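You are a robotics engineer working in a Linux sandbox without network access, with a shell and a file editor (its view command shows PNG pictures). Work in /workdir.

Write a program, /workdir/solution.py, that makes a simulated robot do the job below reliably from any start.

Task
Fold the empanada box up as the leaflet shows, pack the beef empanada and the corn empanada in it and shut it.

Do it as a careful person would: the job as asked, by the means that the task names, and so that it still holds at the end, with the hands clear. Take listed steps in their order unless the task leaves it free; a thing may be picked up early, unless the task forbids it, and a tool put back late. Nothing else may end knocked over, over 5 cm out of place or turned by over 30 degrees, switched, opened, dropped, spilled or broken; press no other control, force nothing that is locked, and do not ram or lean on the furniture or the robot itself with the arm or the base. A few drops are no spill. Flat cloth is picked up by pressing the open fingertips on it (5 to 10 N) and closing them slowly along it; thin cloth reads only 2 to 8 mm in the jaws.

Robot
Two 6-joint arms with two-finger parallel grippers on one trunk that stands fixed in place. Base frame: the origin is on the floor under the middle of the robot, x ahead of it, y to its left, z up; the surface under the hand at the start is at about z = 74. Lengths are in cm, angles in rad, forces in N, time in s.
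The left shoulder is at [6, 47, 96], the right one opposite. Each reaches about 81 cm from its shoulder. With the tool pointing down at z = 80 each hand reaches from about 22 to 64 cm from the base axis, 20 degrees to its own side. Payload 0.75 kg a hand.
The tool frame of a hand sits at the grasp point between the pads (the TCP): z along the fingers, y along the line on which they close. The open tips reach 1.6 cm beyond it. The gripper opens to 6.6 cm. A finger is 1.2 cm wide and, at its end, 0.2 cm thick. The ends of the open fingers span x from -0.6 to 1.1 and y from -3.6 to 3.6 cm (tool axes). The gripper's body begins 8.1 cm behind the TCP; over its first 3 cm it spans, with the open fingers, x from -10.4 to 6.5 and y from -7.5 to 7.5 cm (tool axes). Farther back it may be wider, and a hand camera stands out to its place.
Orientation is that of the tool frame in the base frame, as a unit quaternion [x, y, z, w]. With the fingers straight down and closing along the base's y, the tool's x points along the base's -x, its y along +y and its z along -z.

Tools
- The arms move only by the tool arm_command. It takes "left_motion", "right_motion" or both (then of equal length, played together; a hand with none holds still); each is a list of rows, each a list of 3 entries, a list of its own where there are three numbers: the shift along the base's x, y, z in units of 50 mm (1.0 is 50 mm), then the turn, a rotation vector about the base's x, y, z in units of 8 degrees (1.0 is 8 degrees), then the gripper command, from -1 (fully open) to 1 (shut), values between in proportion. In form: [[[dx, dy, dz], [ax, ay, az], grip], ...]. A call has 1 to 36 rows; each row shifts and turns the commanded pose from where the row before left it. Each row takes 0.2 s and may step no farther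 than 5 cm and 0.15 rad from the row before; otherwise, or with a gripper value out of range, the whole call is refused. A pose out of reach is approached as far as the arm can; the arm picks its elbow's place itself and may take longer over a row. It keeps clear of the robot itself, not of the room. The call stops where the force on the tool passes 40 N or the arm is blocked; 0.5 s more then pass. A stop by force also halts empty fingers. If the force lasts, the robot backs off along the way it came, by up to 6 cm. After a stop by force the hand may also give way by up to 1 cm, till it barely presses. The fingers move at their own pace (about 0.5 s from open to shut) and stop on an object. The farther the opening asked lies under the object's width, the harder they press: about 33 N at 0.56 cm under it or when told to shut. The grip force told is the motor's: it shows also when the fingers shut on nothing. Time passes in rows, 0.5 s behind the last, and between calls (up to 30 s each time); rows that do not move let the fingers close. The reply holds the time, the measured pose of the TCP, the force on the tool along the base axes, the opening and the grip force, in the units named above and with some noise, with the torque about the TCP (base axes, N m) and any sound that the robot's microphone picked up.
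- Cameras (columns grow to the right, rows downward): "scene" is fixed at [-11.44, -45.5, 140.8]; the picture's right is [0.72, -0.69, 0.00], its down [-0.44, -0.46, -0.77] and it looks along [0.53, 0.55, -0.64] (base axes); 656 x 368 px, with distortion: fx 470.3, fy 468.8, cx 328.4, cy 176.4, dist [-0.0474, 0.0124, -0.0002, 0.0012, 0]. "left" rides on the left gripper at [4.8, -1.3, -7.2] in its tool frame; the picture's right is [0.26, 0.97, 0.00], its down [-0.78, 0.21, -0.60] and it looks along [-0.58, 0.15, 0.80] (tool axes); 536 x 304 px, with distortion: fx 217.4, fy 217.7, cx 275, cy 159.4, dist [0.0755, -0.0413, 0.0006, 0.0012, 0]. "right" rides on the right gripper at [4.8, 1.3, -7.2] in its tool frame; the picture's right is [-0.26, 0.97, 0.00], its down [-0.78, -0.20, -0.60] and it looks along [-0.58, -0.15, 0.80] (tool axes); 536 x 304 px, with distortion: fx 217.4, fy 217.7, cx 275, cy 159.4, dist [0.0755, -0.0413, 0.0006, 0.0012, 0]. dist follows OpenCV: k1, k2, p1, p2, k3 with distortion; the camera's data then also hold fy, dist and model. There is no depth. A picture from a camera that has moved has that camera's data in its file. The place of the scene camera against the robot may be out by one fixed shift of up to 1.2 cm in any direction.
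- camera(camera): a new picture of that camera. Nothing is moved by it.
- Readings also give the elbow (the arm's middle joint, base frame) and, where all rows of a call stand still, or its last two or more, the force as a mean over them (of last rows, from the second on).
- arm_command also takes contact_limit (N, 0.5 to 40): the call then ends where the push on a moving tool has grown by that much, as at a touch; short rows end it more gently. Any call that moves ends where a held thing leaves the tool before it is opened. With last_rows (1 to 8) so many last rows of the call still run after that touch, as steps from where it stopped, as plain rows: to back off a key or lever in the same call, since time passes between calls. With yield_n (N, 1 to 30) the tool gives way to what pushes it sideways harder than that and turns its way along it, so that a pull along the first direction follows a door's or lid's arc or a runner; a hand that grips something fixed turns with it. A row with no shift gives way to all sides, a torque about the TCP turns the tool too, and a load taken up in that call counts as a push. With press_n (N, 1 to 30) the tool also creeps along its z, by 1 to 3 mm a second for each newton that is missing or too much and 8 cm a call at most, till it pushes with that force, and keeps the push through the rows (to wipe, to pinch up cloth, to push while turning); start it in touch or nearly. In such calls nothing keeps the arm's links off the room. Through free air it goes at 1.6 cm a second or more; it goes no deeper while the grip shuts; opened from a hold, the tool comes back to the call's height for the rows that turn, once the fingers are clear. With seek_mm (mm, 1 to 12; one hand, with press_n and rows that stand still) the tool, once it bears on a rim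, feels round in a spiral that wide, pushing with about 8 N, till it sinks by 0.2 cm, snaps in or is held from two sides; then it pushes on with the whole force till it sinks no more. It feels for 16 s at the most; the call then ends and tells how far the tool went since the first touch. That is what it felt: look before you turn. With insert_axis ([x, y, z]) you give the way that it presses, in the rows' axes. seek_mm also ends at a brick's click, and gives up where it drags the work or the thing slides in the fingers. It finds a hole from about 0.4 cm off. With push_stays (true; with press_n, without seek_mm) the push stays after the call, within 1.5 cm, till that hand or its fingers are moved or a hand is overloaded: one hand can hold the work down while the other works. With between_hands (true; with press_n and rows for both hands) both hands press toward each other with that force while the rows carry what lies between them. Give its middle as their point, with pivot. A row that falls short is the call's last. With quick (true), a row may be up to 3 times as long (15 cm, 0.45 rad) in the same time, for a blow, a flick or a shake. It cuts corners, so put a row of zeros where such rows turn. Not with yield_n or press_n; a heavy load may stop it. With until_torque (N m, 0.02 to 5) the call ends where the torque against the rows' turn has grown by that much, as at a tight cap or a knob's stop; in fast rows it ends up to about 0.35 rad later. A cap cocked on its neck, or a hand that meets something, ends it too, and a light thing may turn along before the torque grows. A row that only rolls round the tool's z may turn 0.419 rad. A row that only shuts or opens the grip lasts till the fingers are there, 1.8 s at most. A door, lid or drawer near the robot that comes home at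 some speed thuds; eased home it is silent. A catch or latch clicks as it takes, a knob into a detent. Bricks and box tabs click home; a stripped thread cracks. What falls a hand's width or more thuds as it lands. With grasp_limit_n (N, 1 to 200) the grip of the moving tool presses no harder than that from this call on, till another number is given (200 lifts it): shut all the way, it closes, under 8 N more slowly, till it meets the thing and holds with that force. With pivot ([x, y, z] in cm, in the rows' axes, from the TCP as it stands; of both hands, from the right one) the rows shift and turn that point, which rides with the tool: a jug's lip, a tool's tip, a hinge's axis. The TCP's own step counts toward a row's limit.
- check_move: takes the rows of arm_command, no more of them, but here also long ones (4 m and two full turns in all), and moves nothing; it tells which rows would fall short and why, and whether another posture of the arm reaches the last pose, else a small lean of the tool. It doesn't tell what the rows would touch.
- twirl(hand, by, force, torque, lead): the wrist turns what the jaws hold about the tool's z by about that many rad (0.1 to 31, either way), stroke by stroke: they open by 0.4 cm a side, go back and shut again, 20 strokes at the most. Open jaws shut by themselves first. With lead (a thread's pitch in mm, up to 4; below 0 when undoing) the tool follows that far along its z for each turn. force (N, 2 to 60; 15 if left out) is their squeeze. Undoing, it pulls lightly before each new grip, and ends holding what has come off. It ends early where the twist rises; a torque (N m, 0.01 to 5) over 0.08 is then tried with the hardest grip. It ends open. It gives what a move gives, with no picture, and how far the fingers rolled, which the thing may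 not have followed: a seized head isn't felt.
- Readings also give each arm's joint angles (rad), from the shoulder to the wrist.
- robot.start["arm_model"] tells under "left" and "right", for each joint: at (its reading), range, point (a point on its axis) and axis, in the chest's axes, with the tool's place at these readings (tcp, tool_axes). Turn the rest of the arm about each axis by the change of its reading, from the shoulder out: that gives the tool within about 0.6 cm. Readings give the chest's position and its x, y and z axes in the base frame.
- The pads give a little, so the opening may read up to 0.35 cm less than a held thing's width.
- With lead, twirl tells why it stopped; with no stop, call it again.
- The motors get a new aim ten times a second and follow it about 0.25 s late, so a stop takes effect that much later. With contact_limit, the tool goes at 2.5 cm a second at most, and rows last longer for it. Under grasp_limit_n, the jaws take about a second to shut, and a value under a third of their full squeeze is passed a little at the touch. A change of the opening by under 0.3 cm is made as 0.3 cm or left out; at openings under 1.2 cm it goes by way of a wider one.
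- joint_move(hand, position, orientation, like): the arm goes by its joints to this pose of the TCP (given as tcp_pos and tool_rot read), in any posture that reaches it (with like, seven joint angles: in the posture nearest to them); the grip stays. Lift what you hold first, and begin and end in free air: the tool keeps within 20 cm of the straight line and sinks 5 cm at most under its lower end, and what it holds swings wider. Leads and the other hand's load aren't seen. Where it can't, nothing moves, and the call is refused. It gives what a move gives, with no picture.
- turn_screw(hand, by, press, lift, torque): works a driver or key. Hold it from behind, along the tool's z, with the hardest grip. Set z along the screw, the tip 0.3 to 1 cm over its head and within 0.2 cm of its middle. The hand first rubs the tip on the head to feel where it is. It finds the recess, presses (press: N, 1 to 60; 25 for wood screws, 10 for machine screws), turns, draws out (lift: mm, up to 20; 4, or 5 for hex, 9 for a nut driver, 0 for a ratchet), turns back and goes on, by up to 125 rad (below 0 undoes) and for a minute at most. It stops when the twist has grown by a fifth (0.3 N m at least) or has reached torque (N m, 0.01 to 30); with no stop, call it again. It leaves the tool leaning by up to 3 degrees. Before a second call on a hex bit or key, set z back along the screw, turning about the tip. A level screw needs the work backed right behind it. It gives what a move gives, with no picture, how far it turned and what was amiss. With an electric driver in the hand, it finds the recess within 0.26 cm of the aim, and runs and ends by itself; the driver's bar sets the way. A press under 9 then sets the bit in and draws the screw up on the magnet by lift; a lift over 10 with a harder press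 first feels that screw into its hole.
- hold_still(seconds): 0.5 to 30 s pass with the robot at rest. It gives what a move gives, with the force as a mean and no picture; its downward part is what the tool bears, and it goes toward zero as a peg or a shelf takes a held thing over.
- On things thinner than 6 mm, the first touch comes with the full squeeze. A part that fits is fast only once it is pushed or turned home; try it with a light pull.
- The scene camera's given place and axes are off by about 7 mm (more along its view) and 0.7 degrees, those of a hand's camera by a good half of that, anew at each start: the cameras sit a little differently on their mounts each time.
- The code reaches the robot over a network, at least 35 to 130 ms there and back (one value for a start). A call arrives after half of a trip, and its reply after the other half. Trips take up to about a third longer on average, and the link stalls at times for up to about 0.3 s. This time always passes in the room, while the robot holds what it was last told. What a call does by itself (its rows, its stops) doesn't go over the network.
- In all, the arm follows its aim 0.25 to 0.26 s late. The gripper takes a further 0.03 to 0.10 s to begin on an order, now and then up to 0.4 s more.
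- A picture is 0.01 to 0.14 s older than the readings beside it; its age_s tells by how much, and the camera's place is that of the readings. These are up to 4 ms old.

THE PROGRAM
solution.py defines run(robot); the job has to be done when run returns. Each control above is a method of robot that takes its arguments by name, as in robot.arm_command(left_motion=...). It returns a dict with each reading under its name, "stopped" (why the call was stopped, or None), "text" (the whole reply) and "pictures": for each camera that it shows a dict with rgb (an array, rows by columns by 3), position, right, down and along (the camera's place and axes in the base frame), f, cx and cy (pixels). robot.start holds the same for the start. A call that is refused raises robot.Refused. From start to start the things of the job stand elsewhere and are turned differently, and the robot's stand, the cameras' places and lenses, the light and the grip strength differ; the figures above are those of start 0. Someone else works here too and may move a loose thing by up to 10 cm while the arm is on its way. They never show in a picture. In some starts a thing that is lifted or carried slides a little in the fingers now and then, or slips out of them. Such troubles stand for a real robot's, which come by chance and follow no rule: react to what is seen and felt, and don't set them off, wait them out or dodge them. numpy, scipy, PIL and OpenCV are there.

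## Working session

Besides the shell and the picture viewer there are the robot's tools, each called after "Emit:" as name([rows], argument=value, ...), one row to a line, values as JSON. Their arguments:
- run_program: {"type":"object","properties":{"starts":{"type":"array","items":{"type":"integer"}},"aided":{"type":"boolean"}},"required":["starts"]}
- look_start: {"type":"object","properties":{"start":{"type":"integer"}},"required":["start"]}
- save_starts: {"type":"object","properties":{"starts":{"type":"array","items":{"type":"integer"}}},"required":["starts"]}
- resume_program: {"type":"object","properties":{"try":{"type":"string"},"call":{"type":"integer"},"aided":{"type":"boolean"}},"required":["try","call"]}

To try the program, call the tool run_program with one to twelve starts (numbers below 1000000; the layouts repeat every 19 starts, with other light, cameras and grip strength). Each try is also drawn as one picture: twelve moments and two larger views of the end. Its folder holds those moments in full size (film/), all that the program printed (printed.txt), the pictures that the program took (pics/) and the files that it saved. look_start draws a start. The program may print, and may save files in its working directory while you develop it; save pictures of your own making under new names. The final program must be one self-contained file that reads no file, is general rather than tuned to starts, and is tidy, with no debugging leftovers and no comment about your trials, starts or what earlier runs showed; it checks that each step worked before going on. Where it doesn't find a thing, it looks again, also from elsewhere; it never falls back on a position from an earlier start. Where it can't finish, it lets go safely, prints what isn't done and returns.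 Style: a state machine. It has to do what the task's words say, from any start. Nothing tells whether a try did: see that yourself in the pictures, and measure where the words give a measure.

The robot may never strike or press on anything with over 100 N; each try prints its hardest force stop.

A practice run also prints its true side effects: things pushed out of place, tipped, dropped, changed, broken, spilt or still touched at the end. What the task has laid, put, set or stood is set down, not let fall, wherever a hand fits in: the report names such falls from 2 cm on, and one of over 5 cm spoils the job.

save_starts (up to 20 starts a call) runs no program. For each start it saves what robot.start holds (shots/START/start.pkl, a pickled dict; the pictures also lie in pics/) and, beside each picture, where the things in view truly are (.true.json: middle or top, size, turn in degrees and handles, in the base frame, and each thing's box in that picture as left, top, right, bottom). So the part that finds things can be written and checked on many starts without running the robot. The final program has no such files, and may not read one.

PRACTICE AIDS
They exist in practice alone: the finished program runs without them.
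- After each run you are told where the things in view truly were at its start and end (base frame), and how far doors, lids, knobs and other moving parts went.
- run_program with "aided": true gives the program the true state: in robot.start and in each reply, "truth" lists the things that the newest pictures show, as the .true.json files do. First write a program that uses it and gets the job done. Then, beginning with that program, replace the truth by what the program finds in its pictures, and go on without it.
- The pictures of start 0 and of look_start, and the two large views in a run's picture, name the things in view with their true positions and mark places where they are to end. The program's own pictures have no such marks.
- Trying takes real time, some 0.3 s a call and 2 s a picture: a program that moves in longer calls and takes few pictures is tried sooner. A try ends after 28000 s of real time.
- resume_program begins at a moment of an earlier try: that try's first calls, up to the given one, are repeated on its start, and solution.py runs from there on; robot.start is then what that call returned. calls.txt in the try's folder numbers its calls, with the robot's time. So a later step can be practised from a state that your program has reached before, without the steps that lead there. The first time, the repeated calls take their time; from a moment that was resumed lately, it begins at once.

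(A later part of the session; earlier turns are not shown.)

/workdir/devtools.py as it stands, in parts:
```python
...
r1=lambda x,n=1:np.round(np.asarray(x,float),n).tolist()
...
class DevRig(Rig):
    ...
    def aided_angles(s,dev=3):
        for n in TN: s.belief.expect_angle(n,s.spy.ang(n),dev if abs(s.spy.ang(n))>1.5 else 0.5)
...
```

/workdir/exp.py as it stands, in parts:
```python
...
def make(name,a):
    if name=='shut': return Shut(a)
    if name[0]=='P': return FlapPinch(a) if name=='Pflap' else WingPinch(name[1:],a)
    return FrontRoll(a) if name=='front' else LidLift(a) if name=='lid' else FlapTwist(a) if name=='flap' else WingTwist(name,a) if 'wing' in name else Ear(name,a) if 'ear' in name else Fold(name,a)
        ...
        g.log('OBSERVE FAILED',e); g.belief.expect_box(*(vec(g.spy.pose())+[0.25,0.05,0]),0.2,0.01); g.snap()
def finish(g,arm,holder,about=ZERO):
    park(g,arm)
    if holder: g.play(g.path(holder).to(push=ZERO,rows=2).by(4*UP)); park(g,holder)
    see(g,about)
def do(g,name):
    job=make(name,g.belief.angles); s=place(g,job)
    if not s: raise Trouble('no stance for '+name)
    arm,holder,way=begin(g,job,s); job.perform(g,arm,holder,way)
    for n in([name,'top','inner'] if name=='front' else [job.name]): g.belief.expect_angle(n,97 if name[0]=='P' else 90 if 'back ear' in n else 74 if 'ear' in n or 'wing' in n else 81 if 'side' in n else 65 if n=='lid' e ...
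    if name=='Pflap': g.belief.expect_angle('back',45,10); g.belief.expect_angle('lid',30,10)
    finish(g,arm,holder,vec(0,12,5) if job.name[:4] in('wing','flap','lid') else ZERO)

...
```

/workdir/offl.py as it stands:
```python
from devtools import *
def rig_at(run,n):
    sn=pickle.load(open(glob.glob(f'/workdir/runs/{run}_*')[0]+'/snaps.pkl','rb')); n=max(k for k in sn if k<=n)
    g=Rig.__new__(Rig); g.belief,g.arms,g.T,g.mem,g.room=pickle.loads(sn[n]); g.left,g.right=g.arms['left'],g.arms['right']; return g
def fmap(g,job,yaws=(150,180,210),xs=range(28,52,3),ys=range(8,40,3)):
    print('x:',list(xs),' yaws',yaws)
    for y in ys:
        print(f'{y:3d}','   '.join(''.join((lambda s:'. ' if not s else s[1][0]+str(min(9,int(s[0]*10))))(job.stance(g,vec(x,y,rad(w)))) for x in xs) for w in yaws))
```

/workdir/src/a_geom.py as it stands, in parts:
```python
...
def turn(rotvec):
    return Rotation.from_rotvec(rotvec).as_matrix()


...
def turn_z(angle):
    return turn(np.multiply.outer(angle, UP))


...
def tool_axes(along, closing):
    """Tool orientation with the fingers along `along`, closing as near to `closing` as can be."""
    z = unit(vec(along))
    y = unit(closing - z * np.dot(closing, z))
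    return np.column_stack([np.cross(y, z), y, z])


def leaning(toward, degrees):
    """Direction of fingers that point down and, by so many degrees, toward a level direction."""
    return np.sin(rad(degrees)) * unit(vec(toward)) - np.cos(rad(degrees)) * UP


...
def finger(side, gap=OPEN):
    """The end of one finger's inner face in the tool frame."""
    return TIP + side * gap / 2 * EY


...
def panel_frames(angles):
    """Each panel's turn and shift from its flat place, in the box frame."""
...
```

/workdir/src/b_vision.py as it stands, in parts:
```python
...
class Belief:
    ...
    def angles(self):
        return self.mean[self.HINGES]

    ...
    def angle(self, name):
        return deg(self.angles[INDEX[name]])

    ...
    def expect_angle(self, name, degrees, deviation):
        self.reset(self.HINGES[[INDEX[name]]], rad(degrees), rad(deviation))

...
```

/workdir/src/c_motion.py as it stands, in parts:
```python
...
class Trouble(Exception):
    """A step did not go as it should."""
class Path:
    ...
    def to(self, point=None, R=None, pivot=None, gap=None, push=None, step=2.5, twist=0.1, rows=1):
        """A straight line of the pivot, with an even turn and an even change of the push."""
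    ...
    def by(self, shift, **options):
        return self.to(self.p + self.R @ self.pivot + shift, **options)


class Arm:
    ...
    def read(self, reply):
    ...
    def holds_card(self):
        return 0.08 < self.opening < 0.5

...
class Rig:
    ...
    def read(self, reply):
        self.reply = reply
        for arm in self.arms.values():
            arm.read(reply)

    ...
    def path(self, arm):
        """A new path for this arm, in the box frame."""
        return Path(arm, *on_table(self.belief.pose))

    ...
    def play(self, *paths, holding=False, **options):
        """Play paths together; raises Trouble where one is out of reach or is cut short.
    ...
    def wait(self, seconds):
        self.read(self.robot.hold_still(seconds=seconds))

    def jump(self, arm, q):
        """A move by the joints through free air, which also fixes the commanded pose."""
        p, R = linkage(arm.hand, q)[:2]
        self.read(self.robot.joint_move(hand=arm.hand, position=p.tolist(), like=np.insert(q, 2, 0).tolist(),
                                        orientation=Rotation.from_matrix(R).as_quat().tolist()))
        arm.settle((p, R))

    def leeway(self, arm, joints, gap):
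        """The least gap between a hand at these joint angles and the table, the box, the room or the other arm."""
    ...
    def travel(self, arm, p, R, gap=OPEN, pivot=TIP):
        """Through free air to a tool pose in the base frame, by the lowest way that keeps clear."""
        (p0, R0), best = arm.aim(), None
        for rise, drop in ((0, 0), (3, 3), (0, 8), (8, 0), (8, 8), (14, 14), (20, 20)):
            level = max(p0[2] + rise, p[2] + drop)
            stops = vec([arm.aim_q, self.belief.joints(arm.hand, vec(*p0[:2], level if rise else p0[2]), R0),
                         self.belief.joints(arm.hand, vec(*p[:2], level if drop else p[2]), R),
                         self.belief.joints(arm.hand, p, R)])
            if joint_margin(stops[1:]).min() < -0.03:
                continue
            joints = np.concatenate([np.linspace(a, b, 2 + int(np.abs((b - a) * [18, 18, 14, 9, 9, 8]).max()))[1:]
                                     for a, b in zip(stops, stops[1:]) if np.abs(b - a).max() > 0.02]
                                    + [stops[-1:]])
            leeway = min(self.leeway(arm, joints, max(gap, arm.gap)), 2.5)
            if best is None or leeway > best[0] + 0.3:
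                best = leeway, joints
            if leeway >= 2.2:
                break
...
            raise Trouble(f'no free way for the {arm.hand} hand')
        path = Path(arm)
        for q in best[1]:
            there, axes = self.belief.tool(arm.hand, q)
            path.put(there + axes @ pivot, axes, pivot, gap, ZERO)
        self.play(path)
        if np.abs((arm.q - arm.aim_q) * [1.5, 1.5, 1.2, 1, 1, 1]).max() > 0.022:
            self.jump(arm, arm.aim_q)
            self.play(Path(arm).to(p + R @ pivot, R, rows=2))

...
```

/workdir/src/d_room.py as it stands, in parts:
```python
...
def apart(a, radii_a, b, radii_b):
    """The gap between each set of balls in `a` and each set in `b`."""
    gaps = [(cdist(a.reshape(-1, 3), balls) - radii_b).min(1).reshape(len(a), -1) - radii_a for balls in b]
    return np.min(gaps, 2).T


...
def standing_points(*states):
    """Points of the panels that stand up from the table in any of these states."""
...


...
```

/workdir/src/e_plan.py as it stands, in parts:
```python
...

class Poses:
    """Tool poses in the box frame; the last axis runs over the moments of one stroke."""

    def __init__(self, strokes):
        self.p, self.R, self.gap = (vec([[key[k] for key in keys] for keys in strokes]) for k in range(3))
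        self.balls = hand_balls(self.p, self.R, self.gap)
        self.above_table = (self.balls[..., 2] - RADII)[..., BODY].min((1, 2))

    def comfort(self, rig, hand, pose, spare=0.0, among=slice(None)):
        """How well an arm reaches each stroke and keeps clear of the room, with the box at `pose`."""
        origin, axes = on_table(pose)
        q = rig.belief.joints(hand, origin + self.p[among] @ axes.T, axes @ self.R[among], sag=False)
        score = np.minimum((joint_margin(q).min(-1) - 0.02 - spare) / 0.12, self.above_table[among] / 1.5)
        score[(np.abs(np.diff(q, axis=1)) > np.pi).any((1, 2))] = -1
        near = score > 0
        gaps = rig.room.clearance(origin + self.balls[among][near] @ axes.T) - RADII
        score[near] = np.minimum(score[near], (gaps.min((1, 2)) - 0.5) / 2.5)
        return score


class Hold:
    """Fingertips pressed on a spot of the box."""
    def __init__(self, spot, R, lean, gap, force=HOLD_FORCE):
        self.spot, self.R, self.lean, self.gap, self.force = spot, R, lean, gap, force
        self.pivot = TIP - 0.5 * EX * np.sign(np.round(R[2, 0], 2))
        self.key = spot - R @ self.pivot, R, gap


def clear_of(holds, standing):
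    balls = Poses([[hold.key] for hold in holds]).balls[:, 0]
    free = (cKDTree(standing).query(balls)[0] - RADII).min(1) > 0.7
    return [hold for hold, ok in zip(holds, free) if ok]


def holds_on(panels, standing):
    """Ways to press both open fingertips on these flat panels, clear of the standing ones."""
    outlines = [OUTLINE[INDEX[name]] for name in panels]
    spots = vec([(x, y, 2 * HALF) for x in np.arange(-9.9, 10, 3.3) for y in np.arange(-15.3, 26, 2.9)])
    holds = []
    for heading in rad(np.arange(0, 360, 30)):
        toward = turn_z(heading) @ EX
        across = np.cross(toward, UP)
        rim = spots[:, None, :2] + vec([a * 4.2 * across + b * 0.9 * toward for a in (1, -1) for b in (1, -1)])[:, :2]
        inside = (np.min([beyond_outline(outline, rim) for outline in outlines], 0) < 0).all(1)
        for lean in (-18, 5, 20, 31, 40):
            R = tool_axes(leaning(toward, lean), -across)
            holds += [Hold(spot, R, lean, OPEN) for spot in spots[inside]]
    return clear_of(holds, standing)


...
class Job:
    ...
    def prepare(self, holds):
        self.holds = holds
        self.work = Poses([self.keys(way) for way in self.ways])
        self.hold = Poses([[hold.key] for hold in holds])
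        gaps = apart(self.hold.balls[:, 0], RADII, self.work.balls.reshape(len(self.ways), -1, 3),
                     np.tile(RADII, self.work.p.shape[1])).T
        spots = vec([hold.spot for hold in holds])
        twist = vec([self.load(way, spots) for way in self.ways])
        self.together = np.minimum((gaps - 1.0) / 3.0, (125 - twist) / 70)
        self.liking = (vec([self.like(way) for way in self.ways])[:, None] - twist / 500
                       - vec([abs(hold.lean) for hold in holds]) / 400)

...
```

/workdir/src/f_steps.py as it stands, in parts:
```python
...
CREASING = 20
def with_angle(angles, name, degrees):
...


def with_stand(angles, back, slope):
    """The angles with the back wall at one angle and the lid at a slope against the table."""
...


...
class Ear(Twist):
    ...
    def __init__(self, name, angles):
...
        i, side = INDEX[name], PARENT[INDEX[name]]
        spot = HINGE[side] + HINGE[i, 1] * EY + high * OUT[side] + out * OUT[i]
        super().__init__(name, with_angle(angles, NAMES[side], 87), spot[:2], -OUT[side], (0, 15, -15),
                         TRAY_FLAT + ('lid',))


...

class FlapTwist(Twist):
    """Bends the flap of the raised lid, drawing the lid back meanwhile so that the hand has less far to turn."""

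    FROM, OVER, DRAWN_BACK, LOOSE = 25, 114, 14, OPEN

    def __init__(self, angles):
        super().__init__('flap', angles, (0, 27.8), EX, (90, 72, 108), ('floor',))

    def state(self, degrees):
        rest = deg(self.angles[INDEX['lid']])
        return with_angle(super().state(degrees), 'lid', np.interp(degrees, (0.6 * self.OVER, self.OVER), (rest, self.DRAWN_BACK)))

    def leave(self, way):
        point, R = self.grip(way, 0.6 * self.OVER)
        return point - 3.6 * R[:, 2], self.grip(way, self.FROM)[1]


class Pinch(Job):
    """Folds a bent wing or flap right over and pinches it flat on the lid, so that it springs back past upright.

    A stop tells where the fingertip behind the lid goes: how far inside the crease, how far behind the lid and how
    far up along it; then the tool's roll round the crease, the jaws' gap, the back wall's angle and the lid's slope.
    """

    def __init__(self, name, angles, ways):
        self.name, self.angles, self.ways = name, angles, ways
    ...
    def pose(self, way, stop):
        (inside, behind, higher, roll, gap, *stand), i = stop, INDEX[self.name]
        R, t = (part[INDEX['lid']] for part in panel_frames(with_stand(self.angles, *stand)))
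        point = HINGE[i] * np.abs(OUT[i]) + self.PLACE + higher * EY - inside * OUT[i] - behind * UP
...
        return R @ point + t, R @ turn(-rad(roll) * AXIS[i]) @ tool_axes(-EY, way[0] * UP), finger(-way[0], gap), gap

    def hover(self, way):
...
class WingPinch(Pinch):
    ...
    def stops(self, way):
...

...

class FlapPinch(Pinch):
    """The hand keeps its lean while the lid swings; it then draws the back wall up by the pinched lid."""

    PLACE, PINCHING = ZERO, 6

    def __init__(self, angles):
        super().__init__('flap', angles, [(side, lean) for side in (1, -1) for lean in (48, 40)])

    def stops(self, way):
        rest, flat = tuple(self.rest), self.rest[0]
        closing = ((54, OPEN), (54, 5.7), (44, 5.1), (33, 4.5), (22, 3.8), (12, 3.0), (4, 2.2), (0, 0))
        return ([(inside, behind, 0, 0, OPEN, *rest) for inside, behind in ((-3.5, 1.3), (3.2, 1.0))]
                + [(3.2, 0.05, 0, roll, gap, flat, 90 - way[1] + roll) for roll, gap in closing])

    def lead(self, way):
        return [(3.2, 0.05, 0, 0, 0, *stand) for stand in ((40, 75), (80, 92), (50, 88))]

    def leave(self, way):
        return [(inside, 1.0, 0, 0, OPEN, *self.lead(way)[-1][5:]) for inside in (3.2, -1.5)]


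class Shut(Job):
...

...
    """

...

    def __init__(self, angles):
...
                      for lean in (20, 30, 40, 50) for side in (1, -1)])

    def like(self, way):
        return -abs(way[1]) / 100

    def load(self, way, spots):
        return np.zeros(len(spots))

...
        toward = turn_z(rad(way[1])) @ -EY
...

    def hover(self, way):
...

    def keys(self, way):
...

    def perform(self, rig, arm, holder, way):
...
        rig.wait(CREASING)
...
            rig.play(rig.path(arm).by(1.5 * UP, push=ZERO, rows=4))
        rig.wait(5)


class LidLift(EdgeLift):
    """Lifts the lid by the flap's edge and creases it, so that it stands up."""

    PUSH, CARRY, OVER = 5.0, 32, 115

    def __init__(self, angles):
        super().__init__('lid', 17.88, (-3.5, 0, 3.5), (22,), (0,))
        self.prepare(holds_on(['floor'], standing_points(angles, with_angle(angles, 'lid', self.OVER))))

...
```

Emit:
resume_program(try="049_start0", call=463, aided=true)

```text
start 0: the program crashed; ended at 1760 s after 113 calls; force stops 0; side effects: ebox front is still touched; ebox lid is still touched; picture: runs/051_start0/film.png
truly, at the start (base frame, cm): empanada box middle [41.8, 21.8, 74.1], turned 164.0 degrees; beef empanada middle [34.4, -21.6, 76.1], turned 32.0 degrees; empanada box inside top [41.7, 21.7, 74.3], turned 164.0 degrees; corn empanada middle [38.7, -30.7, 76.1], turned 17.0 degrees; serving board middle [36.5, -26.1, 74.4], turned 25.0 degrees; empanada box lid flap middle [34.0, -5.3, 74.1], turned to 0.0 degrees (shut 90.0, open 0.0); empanada box left lid wing middle [45.4, 0.4, 74.1], turned to 0.0 degrees (shut 90.0, open 0.0); empanada box lid middle [36.5, 3.3, 74.1], turned to 0.0 degrees (shut 90.0, open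 0.0); empanada box right back ear middle [29.1, 15.2, 74.1], turned to 0.0 degrees (shut 90.0, open 0.0); empanada box back wall middle [39.1, 12.3, 74.1], turned to -0.0 degrees (shut 90.0, open 0.0); empanada box right lid wing middle [27.3, 5.6, 74.1], turned to 0.0 degrees (shut 90.0, open 0.0); empanada box right side middle [31.8, 24.7, 74.1], turned to 0.0 degrees (shut 90.0, open 0.0); empanada box left back ear middle [49.1, 9.5, 74.1], turned to 0.0 degrees (shut 90.0, open 0.0); empanada box left side middle [51.8, 19.0, 74.1], turned to 0.0 degrees (shut 90.0, open 0.0); empanada box front wall middle [44.5, 31.4, 74.1], turned to -0.0 degrees (shut 90.0, open 0.0); empanada box right front ear middle [34.6, 34.5, 74.1], turned to -0.0 degrees (shut 90.0, open 0.0)
truly, at the end (base frame, cm): empanada box middle [30.3, 11.9, 74.1], turned -175.0 degrees; beef empanada middle [34.4, -21.6, 76.1], turned 32.0 degrees; empanada box inside top [30.4, 11.7, 74.3], turned -175.0 degrees; corn empanada middle [38.7, -30.7, 76.1], turned 17.0 degrees; empanada box front wall middle [29.6, 19.5, 76.4], turned to 89.4 degrees (shut 90.0, open 0.0); empanada box lid flap middle [30.2, 13.7, 84.9], turned to 103.4 degrees (shut 90.0, open 0.0); empanada box inner wall middle [29.7, 18.8, 76.5], turned to 97.1 degrees (shut 90.0, open 0.0); empanada box wall top middle [29.7, 19.2, 78.7], turned to 81.9 degrees (shut 90.0, open 0.0); empanada box lid middle [30.8, 7.3, 82.2], turned to 87.8 degrees (shut 90.0, open 0.0); empanada box right lid wing middle [23.5, 7.8, 81.1], turned to 106.0 degrees (shut 90.0, open 0.0); empanada box left lid wing middle [37.8, 9.2, 81.1], turned to 105.9 degrees (shut 90.0, open 0.0); empanada box left side middle [38.5, 12.6, 76.4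], turned to 88.6 degrees (shut 90.0, open 0.0); empanada box right side middle [22.2, 11.1, 76.4], turned to 88.6 degrees (shut 90.0, open 0.0); empanada box right back ear middle [23.5, 6.3, 76.4], turned to 159.9 degrees (shut 90.0, open 0.0); empanada box left back ear middle [38.1, 7.6, 76.4], turned to 160.0 degrees (shut 90.0, open 0.0); empanada box back wall middle [31.2, 2.9, 76.0], turned to 54.6 degrees (shut 90.0, open 0.0)
truly, parts that move: empanada box lid flap turns from 90 (shut) to 0 (open) degrees: 0 at the start, 0 to 172 on the way, 103.4 at the end; empanada box left lid wing turns from 90 (shut) to 0 (open) degrees: 0 at the start, 0 to 126.7 on the way, 105.9 at the end; empanada box lid turns from 90 (shut) to 0 (open) degrees: 0 at the start, 0 to 103.5 on the way, 87.8 at the end; empanada box right back ear turns from 90 (shut) to 0 (open) degrees: 0 at the start, 0 to 172 on the way, 159.9 at the end; empanada box back wall turns from 90 (shut) to 0 (open) degrees: -0 at the start, -0.3 to 73.6 on the way, 54.6 at the end; empanada box right lid wing turns from 90 (shut) to 0 (open) degrees: 0 at the start, 0 to 126.7 on the way, 106 at the end; empanada box right side turns from 90 (shut) to 0 (open) degrees: 0 at the start, 0 to 89.5 on the way, 88.6 at the end; empanada box left back ear turns from 90 (shut) to 0 (open) degrees: 0 at the start, 0 to 172 on the way, 160 at the end
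Traceback (most recent call last):
  File "solution.py", line 6, in run
    for n in('back ear+','back ear-','Pflap','shut'): do(g,n)
                                                      ~~^^^^^
  File "/workdir/exp.py", line 42, in do
    finish(g,arm,holder,vec(0,12,5) if job.name[:4] in('wing','flap','lid') else ZERO)
    ~~~~~~^^^^^^^^^^^^^^^^^^^^^^^^^^^^^^^^^^^^^^^^^^^^^^^^^^^^^^^^^^^^^^^^^^^^^^^^^^^^
  File "/workdir/exp.py", line 33, in finish
    park(g,arm)
    ~~~~^^^^^^^
  File "/workdir/src/g_look.py", line 109, in park
    rig.travel(arm, PARKED[arm.hand], tool_axes(-UP, turn_z(SIGN[arm.hand] * 0.4) @ EY))
    ~~~~~~~~~~^^^^^^^^^^^^^^^^^^^^^^^^^^^^^^^^^^^^^^^^^^^^^^^^^^^^^^^^^^^^^^^^^^^^^^^^^^
  File "/workdir/src/c_motion.py", line 236, in travel
    raise Trouble(f'no free way for the {arm.hand} hand')
sol.Trouble: no free way for the right hand
```

```bash
cd /workdir; ./ll 300 | grep -v 'finish\|begin\|move_box\|look . ok'
```

```text
/workdir/runs/051_start0
463 JUMP left [-0.001, -0.004, 0.004, 0.001, 0.001, -0.001]
464 JUMP right [0.004, -0.004, 0.008, -0.004, -0.006, 0.004]
MOVE left [-8.2, 3.5, 1.8] False [31.0, 16.5, 178.5] -> [37.0, 14.5, 178.5] 5
MOVE left [8.2, 3.5, 1.8] False [36.8, 14.6, 178.3] -> [41.3, 10.6, 168.3] 5
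JOB back ear+ 0.62 right (-15, -1) hold [-0.0, -0.8, 0.3] -18 [0.2, 0.3, -1.0]
489 perform |r e[-0.07,-0.03,-0.01] 0.3 F[-0,-5,5] o0.18/33 | 41.1,10.6,169 
490 perform |r e[-1.46,0.45,0.34] 4.6 F[-2,-7,0] o0.52/33 | 41.0,10.6,171 L=37 S+=88 Eb+=129
491 wait 41.0,10.5,171 Eb+=130
492 perform |r e[-0.14,-0.21,0.36] 0.6 F[-0,-5,-2] o2.99/0 | 41.0,10.5,171 S+=89 Eb+=77
MOVE left [8.2, 3.5, 1.8] False [41.3, 10.8, 171.0] -> [32.3, 12.8, 211.0] 8
JOB back ear- 1.00 left (-15, 1) hold [3.3, 7.9, 0.3] 40 [-0.6, 0.3, -0.8]
512 perform |l e[-0.06,-0.05,-0.03] 0.3 F[0,-2,3] o0.18/33 | 32.2,12.6,-149 Eb-=73
513 perform |l e[0.52,0.64,0.36] 2.5 F[6,-5,3] o0.52/33 | 33.1,13.6,-155 z0.3 t3 B=2.8 L=36 S-=88 Eb-=127
514 wait 33.2,13.7,-156 z0.3 t2 B=2.3 Eb-=128
515 perform |l e[0.01,-0.08,0.02] 0.2 F[1,0,-3] o2.99/0 | 33.2,13.7,-156 B=0 S-=89 Eb-=76
MOVE left [-8.2, 3.5, 1.8] False [33.4, 13.7, 205.4] -> [30.4, 11.7, 185.4] 3
JOB flap 0.86 right (1, 48) hold [-0.0, -0.8, 0.3] -18 [0.2, 0.3, -1.0]
535 perform |r e[0.24,0.01,0.14] 0.5 F[3,3,1] | 30.3,11.7,-174 
536 perform |r e[0.05,0.18,-0.09] 0.1 F[4,5,0] | 30.3,11.7,-174 L=88
537 perform |r e[-0.04,0.02,0.03] 0.4 F[-1,-0,2] o5.72/0 | 30.3,11.7,-174 
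538 perform |r e[0.05,0.04,0.07] 0.3 F[-4,-4,-2] o5.12/0 | 30.3,11.7,-174 L=79
539 perform |r e[0.02,0.12,0.01] 0.2 F[-4,-3,-2] o4.6/0 | 30.3,11.7,-174 L=68 Fl=105
540 perform |r e[-0.01,-0.1,0.27] 0.4 F[-4,-3,-0] o3.77/0 | 30.3,11.7,-174 L=63 Fl=118
541 perform |r e[0.01,0,0.24] 0.5 F[-1,-0,2] o2.89/0 | 30.3,11.7,-174 L=54 Fl=134
542 perform |r e[0.01,-0.05,0.17] 0.3 F[-1,-1,4] o2.21/1 | 30.3,11.7,-174 L=46 Fl=147
543 perform |r e[0.04,-0.11,0.28] 0.8 F[-0,0,3] o0.65/11 | 30.3,11.7,-174 L=41 Fl=172
544 wait 30.3,11.7,-174 L=40
545 perform |r e[-0,0.4,-1.06] 0.9 F[3,4,-8] o0.62/11 | 30.3,11.7,-175 L=57 S-=89 Eb+=78 Eb-=77
546 wait 30.3,11.7,-175 L=55 Eb+=79 Eb-=79
547 perform |r e[-0.08,0.34,-0.44] 1.1 F[7,12,-4] o0.47/33 | 30.3,11.6,-175 Eb+=85 Eb-=85
548 wait 30.3,11.6,-175 L=54
549 perform |r e[-0.03,-0.09,0.04] 0.5 F[-6,-9,-0] o0.44/33 | 30.3,11.6,-175 L=58 Eb+=83 Eb-=83
550 wait 30.3,11.6,-175 L=57
551 perform |r e[-0.04,0.21,-0.35] 0.4 F[5,8,-2] | 30.3,11.6,-175 B=21 L=42 Fl=104 Eb+=79 Eb-=79
555 JUMP left [-0.001, -0.007, 0.019, 0.003, -0.01, -0.008]
JOB lid 1.00 right (45, 0, 1) hold [0.0, -8.9, 1.6] 40 [0.0, 0.6, -0.8]
565 perform |r e[-0.27,0.25,0] 0.3 F[4,6,2] | 30.3,11.8,-175 z0.4 t3 B=36 L=80 Eb+=94 Eb-=94
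566 perform |r e[-0.61,0.26,0.22] 0.5 F[4,7,2] | 30.7,11.9,-174 z0.5 t4 B=55 L=77 Eb+=142 Eb-=142 W+=108 W-=108
567 perform |r e[-0.41,0.19,0.05] 0.4 F[4,7,2] | 30.6,12.0,-175 B=63 L=90 Eb+=159 Eb-=159 W+=114 W-=114
568 perform |r e[-0.42,0.28,0.09] 0.5 F[4,8,2] | 30.6,12.0,-175 B=68 L=97 Eb+=167 Eb-=167 W+=112 W-=112
569 perform |r e[-0.46,0.06,0.73] 0.9 F[4,8,6] | 30.6,12.0,-175 B=72 L=102 Fl=103 Eb+=172 Eb-=172 W+=111 W-=111
570 perform |r e[-0.49,-0.03,0.4] 1.0 F[-2,-0,9] | 30.6,12.0,-175 B=73 L=103 S+=88 S-=88 W+=118 W-=118
571 wait 30.6,11.9,-175 B=74 L=104 W+=127 W-=127
572 perform |r e[-0.16,-0.03,0.4] 0.6 F[-5,-7,-3] | 30.3,11.8,-175 B=69 L=100 Eb+=171 Eb-=171 W+=106 W-=106
573 perform |r e[-0.11,0.05,0.13] 0.4 F[-0,1,-3] | 30.3,11.9,-175 B=66 L=97 S+=89 S-=89 Eb+=169 Eb-=169
574 perform |r e[-0.08,0,-0.02] 0.3 F[-0,1,-3] | 30.3,11.9,-175 B=63 L=95 Eb+=166 Eb-=167
575 perform |r e[-0.03,-0.04,0.24] 0.5 F[-0,-2,-3] | 30.3,11.9,-175 B=56 L=89 Eb+=161 Eb-=162
576 wait 30.3,11.9,-175 B=55 L=88 Eb+=160 Eb-=160
    rig.travel(arm, PARKED[arm.hand], tool_axes(-UP, turn_z(SIGN[arm.hand] * 0.4) @ EY))
    ~~~~~~~~~~^^^^^^^^^^^^^^^^^^^^^^^^^^^^^^^^^^^^^^^^^^^^^^^^^^^^^^^^^^^^^^^^^^^^^^^^^^
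  File "/workdir/src/c_motion.py", line 236, in travel
    raise Trouble(f'no free way for the {arm.hand} hand')
sol.Trouble: no free way for the right hand
```

```bash
cd /workdir
python3 - <<'E'
s=open('src/f_steps.py').read()
s=s.replace("""        self.OVER = 122 if 'front' in name else 150
""","""        self.OVER, high, out = (122, 1.9, 2.9) if 'front' in name else (150, 2.7, 3.7)
""").replace("+ 1.9 * OUT[side] + 2.9 * OUT[i]","+ high * OUT[side] + out * OUT[i]")
s=s.replace("""        return R @ point + t, R @ turn(-rad(roll) * AXIS[i]) @ tool_axes(-EY, way[0] * UP), finger(-way[0], gap), gap
""","""        gap = gap * (gap > 2)
        return R @ point + t, R @ turn(-rad(roll) * AXIS[i]) @ tool_axes(-EY, way[0] * UP), finger(-way[0], gap), gap
""")
a=s.index("class Shut(Job):"); b=s.index("class LidLift")
s=s[:a]+'''class Shut(Job):
    """Strokes the lid shut from behind, while the other hand's fingertips stand before the front wall.

    The stroke begins low, so that the back wall is up before the wings pass the ears.
    """

    STROKE = ((15.0, 6.0), (9.5, 5.9), (7.4, 6.1), (4.5, 6.0), (1.0, 5.6), (-3.0, 5.0))

    def __init__(self, angles):
        self.name = 'lid'
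        self.ways = [(lean, skew, side) for lean in (45, 35) for skew in (0, 25, -25) for side in (1, -1)]
        self.prepare([Hold(vec(0, -8.9, 1.6), tool_axes(leaning(EY, lean), side * EX), lean, OPEN, 0.0)
                      for lean in (20, 30, 40, 50) for side in (1, -1)])

    def like(self, way):
        return -abs(way[1]) / 100

    def load(self, way, spots):
        return np.zeros(len(spots))

    def pose(self, way, y, z):
        toward = turn_z(rad(way[1])) @ -EY
        return vec(0, y, z), tool_axes(leaning(toward, way[0]), way[2] * np.cross(toward, UP)), TIP, 0

    def hover(self, way):
        return self.pose(way, *self.STROKE[0])

    def keys(self, way):
        return [(point - R @ pivot, R, gap) for point, R, pivot, gap in (self.pose(way, *stop) for stop in self.STROKE)]

    def perform(self, rig, arm, holder, way):
        for stop in self.STROKE[1:]:
            rig.play(rig.path(arm).to(*self.pose(way, *stop), step=0.5))
        rig.wait(CREASING)
        for _ in range(5):
            rig.play(rig.path(arm).by(1.5 * UP, push=ZERO, rows=4))
        rig.wait(5)


'''+s[b:]
open('src/f_steps.py','w').write(s)
s=open('src/c_motion.py').read()
s=s.replace("        if best is None or best[0] < 0:","        if best is None or best[0] < min(0, self.leeway(arm, [arm.aim_q], max(gap, arm.gap)) - 0.3):")
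open('src/c_motion.py','w').write(s)
E
```

```text
(no output)
```

Emit:
resume_program(try="049_start0", call=463, aided=true)

```text
start 0: the program ran to its end; ended at 1761 s after 107 calls; force stops 0; side effects: none; picture: runs/052_start0/film.png
truly, at the start (base frame, cm): empanada box middle [41.8, 21.8, 74.1], turned 164.0 degrees; beef empanada middle [34.4, -21.6, 76.1], turned 32.0 degrees; empanada box inside top [41.7, 21.7, 74.3], turned 164.0 degrees; corn empanada middle [38.7, -30.7, 76.1], turned 17.0 degrees; serving board middle [36.5, -26.1, 74.4], turned 25.0 degrees; empanada box lid flap middle [34.0, -5.3, 74.1], turned to 0.0 degrees (shut 90.0, open 0.0); empanada box left lid wing middle [45.4, 0.4, 74.1], turned to 0.0 degrees (shut 90.0, open 0.0); empanada box lid middle [36.5, 3.3, 74.1], turned to 0.0 degrees (shut 90.0, open 0.0); empanada box right back ear middle [29.1, 15.2, 74.1], turned to 0.0 degrees (shut 90.0, open 0.0); empanada box back wall middle [39.1, 12.3, 74.1], turned to -0.0 degrees (shut 90.0, open 0.0); empanada box right lid wing middle [27.3, 5.6, 74.1], turned to 0.0 degrees (shut 90.0, open 0.0); empanada box right side middle [31.8, 24.7, 74.1], turned to 0.0 degrees (shut 90.0, open 0.0); empanada box left back ear middle [49.1, 9.5, 74.1], turned to 0.0 degrees (shut 90.0, open 0.0); empanada box left side middle [51.8, 19.0, 74.1], turned to 0.0 degrees (shut 90.0, open 0.0); empanada box front wall middle [44.5, 31.4, 74.1], turned to -0.0 degrees (shut 90.0, open 0.0); empanada box right front ear middle [34.6, 34.5, 74.1], turned to -0.0 degrees (shut 90.0, open 0.0)
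truly, at the end (base frame, cm): empanada box middle [30.4, 12.9, 74.1], turned 180.0 degrees; beef empanada middle [34.4, -21.6, 76.1], turned 32.0 degrees; empanada box inside top [30.4, 12.7, 74.3], turned 180.0 degrees; corn empanada middle [38.7, -30.7, 76.1], turned 17.0 degrees; empanada box lid flap middle [30.4, 6.7, 91.0], turned to 103.3 degrees (shut 90.0, open 0.0); empanada box right lid wing middle [23.0, 5.5, 84.7], turned to 101.6 degrees (shut 90.0, open 0.0); empanada box lid middle [30.3, 3.8, 84.7], turned to 49.2 degrees (shut 90.0, open 0.0); empanada box left lid wing middle [37.7, 5.4, 84.7], turned to 101.7 degrees (shut 90.0, open 0.0); empanada box wall top middle [30.4, 20.3, 78.7], turned to 81.9 degrees (shut 90.0, open 0.0); empanada box right side middle [22.2, 13.0, 76.4], turned to 89.1 degrees (shut 90.0, open 0.0); empanada box right back ear middle [24.7, 5.5, 76.4], turned to 87.2 degrees (shut 90.0, open 0.0); empanada box back wall middle [30.3, 3.8, 75.9], turned to 51.4 degrees (shut 90.0, open 0.0); empanada box inner wall middle [30.4, 19.9, 76.5], turned to 97.1 degrees (shut 90.0, open 0.0); empanada box left back ear middle [36.0, 5.5, 76.4], turned to 88.6 degrees (shut 90.0, open 0.0); empanada box right front ear middle [25.1, 20.3, 76.4], turned to 89.6 degrees (shut 90.0, open 0.0); empanada box front wall middle [30.4, 20.6, 76.4], turned to 89.4 degrees (shut 90.0, open 0.0)
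truly, parts that move: empanada box lid flap turns from 90 (shut) to 0 (open) degrees: 0 at the start, 0 to 172 on the way, 103.3 at the end; empanada box left lid wing turns from 90 (shut) to 0 (open) degrees: 0 at the start, 0 to 101.8 on the way, 101.7 at the end; empanada box lid turns from 90 (shut) to 0 (open) degrees: 0 at the start, 0 to 90 on the way, 49.2 at the end; empanada box right back ear turns from 90 (shut) to 0 (open) degrees: 0 at the start, 0 to 145.9 on the way, 87.2 at the end; empanada box back wall turns from 90 (shut) to 0 (open) degrees: -0 at the start, -0.3 to 90.5 on the way, 51.4 at the end; empanada box right lid wing turns from 90 (shut) to 0 (open) degrees: 0 at the start, 0 to 101.8 on the way, 101.6 at the end; empanada box right side turns from 90 (shut) to 0 (open) degrees: 0 at the start, 0 to 89.1 on the way, 89.1 at the end; empanada box left back ear turns from 90 (shut) to 0 (open) degrees: 0 at the start, 0 to 148.1 on the way, 88.6 at the end
```

```bash
cd /workdir; ./ll 300 | grep -v 'finish\|begin\|move_box\|look . ok'
```

```text
/workdir/runs/052_start0
463 JUMP left [-0.001, -0.004, 0.004, 0.001, 0.001, -0.001]
464 JUMP right [0.004, -0.004, 0.008, -0.004, -0.006, 0.004]
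MOVE left [-8.2, 3.5, 1.8] False [31.0, 16.5, 178.5] -> [37.0, 14.5, 178.5] 5
JOB back ear+ 0.36 right (-15, 1) hold [-0.0, -0.8, 0.3] -18 [0.2, 0.3, -1.0]
480 perform |r e[0.07,0.04,-0.31] 0.2 F[-1,-6,1] o0.18/33 | 36.7,14.5,178 Eb+=72
481 perform |r e[-0.14,0.22,-0.28] 1.8 F[-3,-10,-4] o0.21/33 | 36.7,14.5,178 S+=88 Eb+=146
482 wait 36.7,14.4,179 
483 perform |r e[-0.08,0.34,-0.22] 0.6 F[-1,-1,-4] o2.99/0 | 36.7,14.4,179 S+=89 Eb+=87
MOVE left [8.2, 3.5, 1.8] False [37.1, 14.8, 179.0] -> [35.6, 12.8, 219.0] 5
JOB back ear- 1.00 left (-15, 1) hold [3.3, 7.9, 0.3] 40 [-0.6, 0.3, -0.8]
503 perform |l e[-0.07,0.03,0.05] 0.2 F[-1,2,4] o0.18/33 | 35.6,12.6,-141 Eb-=70
504 perform |l e[0.03,0.14,0.11] 1.0 F[1,-6,1] o0.18/33 | 35.6,12.7,-141 Eb-=148
505 wait 35.6,12.7,-141 S-=88
506 perform |l e[-0.01,-0.07,0] 0.4 F[0,-1,-3] o2.99/0 | 35.6,12.7,-141 S-=89 Eb-=89
MOVE left [-8.2, 3.5, 1.8] False [36.1, 13.1, 219.2] -> [30.1, 13.1, 179.2] 5
JOB flap 0.86 right (1, 48) hold [-0.0, -0.8, 0.3] -18 [0.2, 0.3, -1.0]
526 perform |r e[0.29,0,0.1] 0.5 F[3,3,2] | 29.8,12.9,179 
527 perform |r e[-0,0.38,-0.1] 0.2 F[3,6,2] | 29.8,12.9,179 L=87
528 perform |r e[0.12,0.17,0.01] 0.3 F[0,-2,1] o5.72/0 | 29.8,12.9,179 
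529 perform |r e[0.15,0.13,0.1] 0.3 F[-4,-6,-2] o5.12/0 | 29.8,12.9,179 L=78
530 perform |r e[0.15,0.08,0.17] 0.3 F[-4,-4,-1] o4.55/1 | 29.8,12.9,179 L=70
531 perform |r e[0.23,0.12,0.2] 0.4 F[-3,-4,-2] o3.67/0 | 29.8,12.9,179 L=62 Fl=119
532 perform |r e[0.15,0.01,0.27] 0.5 F[-1,-1,3] o2.99/0 | 29.8,12.9,179 L=54 Fl=132
533 perform |r e[0.15,0,0.15] 0.6 F[-0,-0,3] o2.21/0 | 29.8,12.9,179 L=46 Fl=147
534 perform |r e[0.18,-0.17,0.44] 0.6 F[0,-2,4] o0.62/11 | 29.8,12.9,179 L=42 Fl=172
535 wait 29.8,12.9,179 L=41
536 perform |r e[0.03,0.19,-0.51] 0.4 F[2,5,-4] o0.62/10 | 29.8,12.9,179 L=49
537 wait 29.8,12.9,179 Eb-=88
538 perform |r e[-0.02,0.4,-0.51] 0.9 F[5,12,-6] o0.6/10 | 29.8,12.9,179 B=55 L=42
539 wait 29.8,12.9,179 B=56 L=41
540 perform |r e[0.01,0.08,0.01] 0.1 F[-5,-11,-2] o0.6/10 | 29.8,12.9,179 L=45
541 wait 29.8,12.9,179 L=44
542 perform |r e[0.13,0.19,-0.29] 0.4 F[4,9,-3] | 29.8,12.9,179 B=27 L=43 Fl=104
JOB lid 1.00 right (45, 0, 1) hold [0.0, -8.9, 1.6] 30 [0.0, 0.5, -0.9]
554 perform |r e[-0.06,0.37,-0.03] 0.2 F[2,6,2] | 30.1,13.2,180 B=45 L=68
555 perform |r e[-0.42,0.58,0.23] 0.5 F[5,10,7] | 30.4,13.3,180 F=90 B=63 L=64 Eb+=121 Eb-=120
556 perform |r e[-0.35,0.34,0.17] 0.5 F[2,6,3] | 30.5,13.3,180 F=89 B=89 L=68 Eb+=90 Eb-=90
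557 perform |r e[-0.13,0.2,0.14] 0.2 F[1,4,4] | 30.4,13.2,180 B=90 L=85 Fl=103
558 perform |r e[0,0.12,0.14] 0.4 F[3,7,4] | 30.4,13.2,180 L=90
559 wait 30.4,13.1,180 
560 perform |r e[0.17,0.04,0.16] 0.2 F[-3,-5,-3] | 30.4,13.1,180 B=87 L=85 Eb+=89 Eb-=89
561 perform |r e[0.25,0.03,0.17] 0.2 F[-3,-4,-3] | 30.4,13.1,179 B=86 L=79
562 perform |r e[0.25,0.01,0.27] 0.4 F[-1,-1,-2] | 30.4,13.0,179 B=84 L=72
563 perform |r e[0.21,0.05,0.09] 0.3 F[1,-0,-3] | 30.4,13.0,179 B=83 L=68
564 perform |r e[0.22,0.04,0.12] 0.3 F[0,0,-4] | 30.4,13.0,179 B=82 L=64
565 wait 30.4,13.0,179 B=81 L=63
```

```bash
cd /workdir
cp src/f_steps.py /tmp/f_steps_052.py
python3 - <<'E'
s=open('src/f_steps.py').read()
# FlapPinch goes
a=s.index("class FlapPinch(Pinch):"); b=s.index("class Shut(Job):"); s=s[:a]+s[b:]
a=s.index("class FlapTwist(Twist):"); b=s.index("class Pinch(Job):")
s=s[:a]+'''class FlapTwist(Job):
    """Grips the flap of the raised lid, bends it, and draws the back wall up by it.

    A stop is the back wall's angle, the lid's slope and the flap's angle; the hand rests at every other one.
    """

    STOPS = ((0, 25, 65), (0, 14, 100), (0, 50, 35), (70, 80, 22), (40, 76, 28))

    def __init__(self, angles):
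        self.name, self.angles = 'flap', angles
        back, lid, flap = deg(angles[[INDEX['back'], INDEX['lid'], INDEX['flap']]])
        self.stops = vec((back, back + lid, min(max(flap, 25), 45)), *self.STOPS)
        self.ways = [(slant, side) for slant in (0, 18, -18) for side in (1, -1)]
        self.prepare(holds_on(['floor'], standing_points(*map(self.state, self.stops))))

    def state(self, stop):
        return with_angle(with_stand(self.angles, *stop[:2]), 'flap', stop[2])

    def like(self, way):
        return -abs(way[0]) / 100

    def load(self, way, spots):
        return 2 * norm(spots - self.grip(way, self.STOPS[1])[0], axis=1)

    def grip(self, way, stop, off=0.0):
        R, t = (part[INDEX['flap']] for part in panel_frames(self.state(stop)))
        tool = R @ tool_axes(turn_z(rad(way[0])) @ -EY, way[1] * UP)
        return R @ vec(0, 27.8, HALF) + t - off * tool[:, 2], tool, TIP

    def hover(self, way):
        return *self.grip(way, self.stops[0], 5), OPEN

    def keys(self, way):
        grips = [self.hover(way)[:3], *(self.grip(way, stop) for stop in self.stops), self.grip(way, self.stops[-1], 3.6)]
        return [(point - R @ pivot, R, 3) for point, R, pivot in grips]

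    def perform(self, rig, arm, holder, way):
        rig.play(rig.path(arm).to(*self.grip(way, self.stops[0]), step=1.2).to(gap=0, rows=5).to(rows=2))
        if not arm.holds_card():
            raise Trouble('the flap is not in the fingers')
        for number, (start, end) in enumerate(zip(self.stops, self.stops[1:])):
            path = rig.path(arm)
            for stop in np.linspace(start, end, 2 + int(np.abs(end - start).max() / 6))[1:]:
                path.to(*self.grip(way, stop))
            rig.play(path, holding=True)
            if number % 2:
                rig.wait(CREASING / 2)
        rig.play(rig.path(arm).to(gap=OPEN, rows=4).to(*self.grip(way, self.stops[-1], 3.6), step=1.5))


'''+s[b:]
a=s.index("class Shut(Job):"); b=s.index("class LidLift")
s=s[:a]+'''class Shut(Job):
    """One hand strokes the lid over from behind; the other backs the front wall and then tucks the flap in.

    The stroke begins low, so that the back wall is up before the wings pass the ears. It is made by the upper
    finger, and ends with the lower one behind the back wall. Stops are a fingertip's y and z and the tool's lean.
    """

    STROKE = ((17.0, 5.2, 33), (10.6, 4.9, 33), (8.6, 5.5, 33), (6.8, 6.0, 33), (4.5, 6.4, 33), (2.5, 6.9, 33))
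    LOWER, HOME = (1.7, 5.5, 22), (1.3, 4.65, 15)
    BACKING, READY, TUCKED = (-8.0, 2.2, 40), (-10.8, 5.4, 17), (-6.0, 5.4, 17)

    def __init__(self, angles):
        self.name, self.ways = 'lid', (1, -1)
        backing = Hold(*self.before(*self.BACKING)[:2], 0, OPEN, 0.0)
        backing.pivot = self.before(*self.BACKING)[2]
        backing.keys = tool_keys(self.before(*stop) for stop in (self.BACKING, self.READY, self.TUCKED))
        self.prepare([backing])

    def load(self, way, spots):
        return np.zeros(len(spots))

    def behind(self, side, y, z, lean):
        return vec(0, y, z), tool_axes(leaning(-EY, lean), side * UP), finger(side, OPEN + 0.4), OPEN

    def before(self, y, z, lean):
        return vec(0, y, z), tool_axes(leaning(EY, lean), EX), TIP + 0.55 * EX, OPEN

    def hover(self, way):
        return self.behind(way, *self.STROKE[0])

    def keys(self, way):
        return tool_keys(self.behind(way, *stop) for stop in (*self.STROKE, self.LOWER, self.HOME))

    def perform(self, rig, arm, holder, way):
        for stop in self.STROKE[1:]:
            rig.play(rig.path(arm).to(*self.behind(way, *stop), step=0.5))
        rig.play(rig.path(holder).by(-3 * EY).to(*self.before(*self.READY), step=1.0))
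        for y in (-8.5, -7.2, -6.0):
            rig.play(rig.path(holder).to(*self.before(y, *self.TUCKED[1:]), push=4 * EY, step=0.4), rig.path(arm).to(push=-4 * EY, rows=3))
        rig.play(rig.path(arm).to(*self.behind(way, *self.LOWER), push=-4 * EY - 6 * UP, step=0.25))
        rig.play(rig.path(holder).to(*self.before(*self.READY), push=ZERO, step=0.6), rig.path(arm).to(push=-5 * UP, rows=3))
        rig.play(rig.path(arm).to(*self.behind(way, *self.HOME), step=0.25))
        rig.wait(CREASING)
        for _ in range(3):
            rig.play(rig.path(arm).by(vec(0, 0.7, 1.5), push=ZERO, rows=4))
        rig.wait(10)


'''+s[b:]
open('src/f_steps.py','w').write(s)
s=open('src/e_plan.py').read()
s=s.replace("        self.key = spot - R @ self.pivot, R, gap\n","        self.keys = tool_keys([(spot, R, self.pivot, gap)])\n")
s=s.replace("Poses([[hold.key] for hold in holds])","Poses([hold.keys for hold in holds])")
s=s.replace("""        gaps = apart(self.hold.balls[:, 0], RADII, self.work""","""        gaps = apart(self.hold.balls[:, -1], RADII, self.work""")
s=s.replace('''class Poses:''','''def tool_keys(stops):
    """Tool poses and gaps from stops that each give a point, the tool's axes, its pivot at that point, and the gap."""
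    return [(point - R @ pivot, R, gap) for point, R, pivot, gap in stops]


class Poses:''')
open('src/e_plan.py','w').write(s)
s=open('exp.py').read()
s=s.replace("return FlapPinch(a) if name=='Pflap' else WingPinch(name[1:],a)","return WingPinch(name[1:],a)")
s=s.replace("if name=='Pflap': g.belief.expect_angle('back',45,10); g.belief.expect_angle('lid',30,10)","if name=='flap': g.belief.expect_angle('back',38,10); g.belief.expect_angle('lid',43,10)")
s=s.replace("def finish(g,arm,holder,about=ZERO):\n","def finish(g,arm,holder,about=ZERO):\n    if g.aid: g.aided_angles()\n")
open('exp.py','w').write(s)
E
cat > /tmp/m1.py <<'E'
import sys; sys.path.insert(0,'/workdir')
from offl import *
g=rig_at('046',400)
w=g.belief.angles; print(r1(deg(w))); f=with_stand(with_angle(w,'flap',60),38,82)
for job in (FlapTwist(w),Shut(f)):
    print(type(job).__name__,job.name,len(job.holds),'together',job.together.max().round(2)); fmap(g,job,(-60,-30,0,30,60,150,180,210),range(28,50,4),range(4,30,4))
E
python3 /tmp/m1.py
```

```text
[0.0, 89.0, 81.5, 97.5, 0.1, 55.4, 19.9, 89.0, 89.5, 62.1, 97.0, 92.3, 89.6, 71.8, 101.5]
FlapTwist flap 40 together 1.11
x: [28, 32, 36, 40, 44, 48]  yaws (-60, -30, 0, 30, 60, 150, 180, 210)
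  4 l9l9l9l9. .    l9l9l9l9l9l8   l9l9l9l9l8.    . . l9l8l0.    . . . . l0.    . . r9r8r3.    r1r1r1r1r4r9   r1r9r9r9r9. 
  8 l7l9l8l8. .    l9l9l9l9l6.    l9l9l9l6. .    . . l5. . .    . . . . . .    . . r9. . .    r7r5r1r1r9.    r5r9r9r9. . 
 12 l6l5l0. . .    l6l9l8l1. .    l6l9l3. . .    . . . . . .    . . . . . .    . . . . . .    r9r9r7. . .    r9r9r9. . . 
 16 . . . . . .    . l0. . . .    l3. . . . .    . . . . . .    . . . . . .    . . . . . .    . . . . . .    r9. . . . . 
 20 . . . . . .    . . . . . .    . . . . . .    . . . . . .    . . . . . .    . . . . . .    . . . . . .    . . . . . . 
 24 . . . . . .    . . . . . .    . . . . . .    . . . . . .    . . . . . .    . . . . . .    . . . . . .    . . . . . . 
 28 . . . . . .    . . . . . .    . . . . . .    . . . . . .    . . . . . .    . . . . . .    . . . . . .    . . . . . . 
Shut lid 1 together 0.84
x: [28, 32, 36, 40, 44, 48]  yaws (-60, -30, 0, 30, 60, 150, 180, 210)
  4 . . . . . .    . . . . . .    . . . . l1l8   . . . . . .    . . . . . .    . . . . . .    . . . . . r4   . . . . . . 
  8 . . . . . .    . . . . . .    l6l1. . l6.    . . . . . .    . . . . . .    . . . . . .    . . . . r1.    . . r6. . . 
 12 . . . . . .    . . . . . .    l6l8l5l3. .    . . . . . .    . . . . . .    . . . . . .    r5r2. . . .    . . . . . . 
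 16 . . . . . .    . . . . . .    l6l8l4. . .    . . . . . .    . . . . . .    . . . . . .    r6r3. . . .    . . . . . . 
 20 . . . . . .    . . . . . .    l4. . . . .    . . . . . .    . . . . . .    . . . . . .    . . . . . .    . . . . . . 
 24 . . . . . .    . . . . . .    . . . . . .    . . . . . .    . . . . . .    . . . . . .    . . . . . .    . . . . . . 
 28 . . . . . .    . . . . . .    . . . . . .    . . . . . .    . . . . . .    . . . . . .    . . . . . .    . . . . . . 
```

```bash
cd /workdir; python3 - <<'E'
s=open('src/f_steps.py').read()
s=s.replace('''        backing = Hold(*self.before(*self.BACKING)[:2], 0, OPEN, 0.0)
        backing.pivot = self.before(*self.BACKING)[2]
        backing.keys = tool_keys(self.before(*stop) for stop in (self.BACKING, self.READY, self.TUCKED))
        self.prepare([backing])
''','''        holds = []
        for roll in (0, 45, -45, 90, -90):
            hold = Hold(*self.before(roll, *self.BACKING)[:2], abs(roll) / 4, 0, 0.0)
            hold.roll, hold.pivot = roll, self.before(roll, *self.BACKING)[2]
            hold.keys = tool_keys(self.before(roll, *stop) for stop in (self.BACKING, self.READY, self.TUCKED))
            holds.append(hold)
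        self.prepare(holds)
''')
s=s.replace('''    def before(self, y, z, lean):
        return vec(0, y, z), tool_axes(leaning(EY, lean), EX), TIP + 0.55 * EX, OPEN
''','''    def before(self, roll, y, z, lean):
        R = tool_axes(leaning(EY, lean), EX) @ turn_z(rad(roll))
        return vec(0, y, z), R, TIP + np.sign(np.round(R[1], 1)) * (0.5, 0.2, 0), 0
''')
s=s.replace("self.before(*self.READY)","self.before(roll, *self.READY)").replace("self.before(y, *self.TUCKED[1:])","self.before(roll, y, *self.TUCKED[1:])")
s=s.replace("""        for stop in self.STROKE[1:]:
            rig.play(rig.path(arm).to(*self.behind""","""        roll = rig.mem['s'][3].roll
        for stop in self.STROKE[1:]:
            rig.play(rig.path(arm).to(*self.behind""")
open('src/f_steps.py','w').write(s)
E
python3 /tmp/m1.py | tail -9
cat > solution.py <<'E'
import sys; sys.path.insert(0,'/workdir')
from exp import *
def run(robot):
    g=start(robot,('046',402))
    for a in g.arms.values(): g.jump(a,a.aim_q)
    for n in('back ear+','back ear-','flap','shut'): do(g,n)
E
```

```text
Shut lid 5 together 1.11
x: [28, 32, 36, 40, 44, 48]  yaws (-60, -30, 0, 30, 60, 150, 180, 210)
  4 . . . . . .    . . . . . .    l5l5l6l7l7l9   . . . . . .    . . . . . .    . . . . . .    . . . . . r4   . . r2. . . 
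  8 . . . . . .    . . . . . .    l8l6l9l9l9.    . . . . . .    . . . . . .    . . . . . .    . . . . r1.    . . r7. . . 
 12 . . . . . .    . . . . . .    l8l9l9l8. .    . . . . . .    . . . . . .    . . . . . .    r5r2. . . .    . r1. . . . 
 16 . . . . . .    . . . . . .    l8l9l4. . .    . . . . . .    . . . . . .    . . . . . .    r9r3. . . .    . . . . . . 
 20 . . . . . .    . . . . . .    l4. . . . .    . . . . . .    . . . . . .    . . . . . .    . . . . . .    . . . . . . 
 24 . . . . . .    . . . . . .    . . . . . .    . . . . . .    . . . . . .    . . . . . .    . . . . . .    . . . . . . 
 28 . . . . . .    . . . . . .    . . . . . .    . . . . . .    . . . . . .    . . . . . .    . . . . . .    . . . . . . 
```

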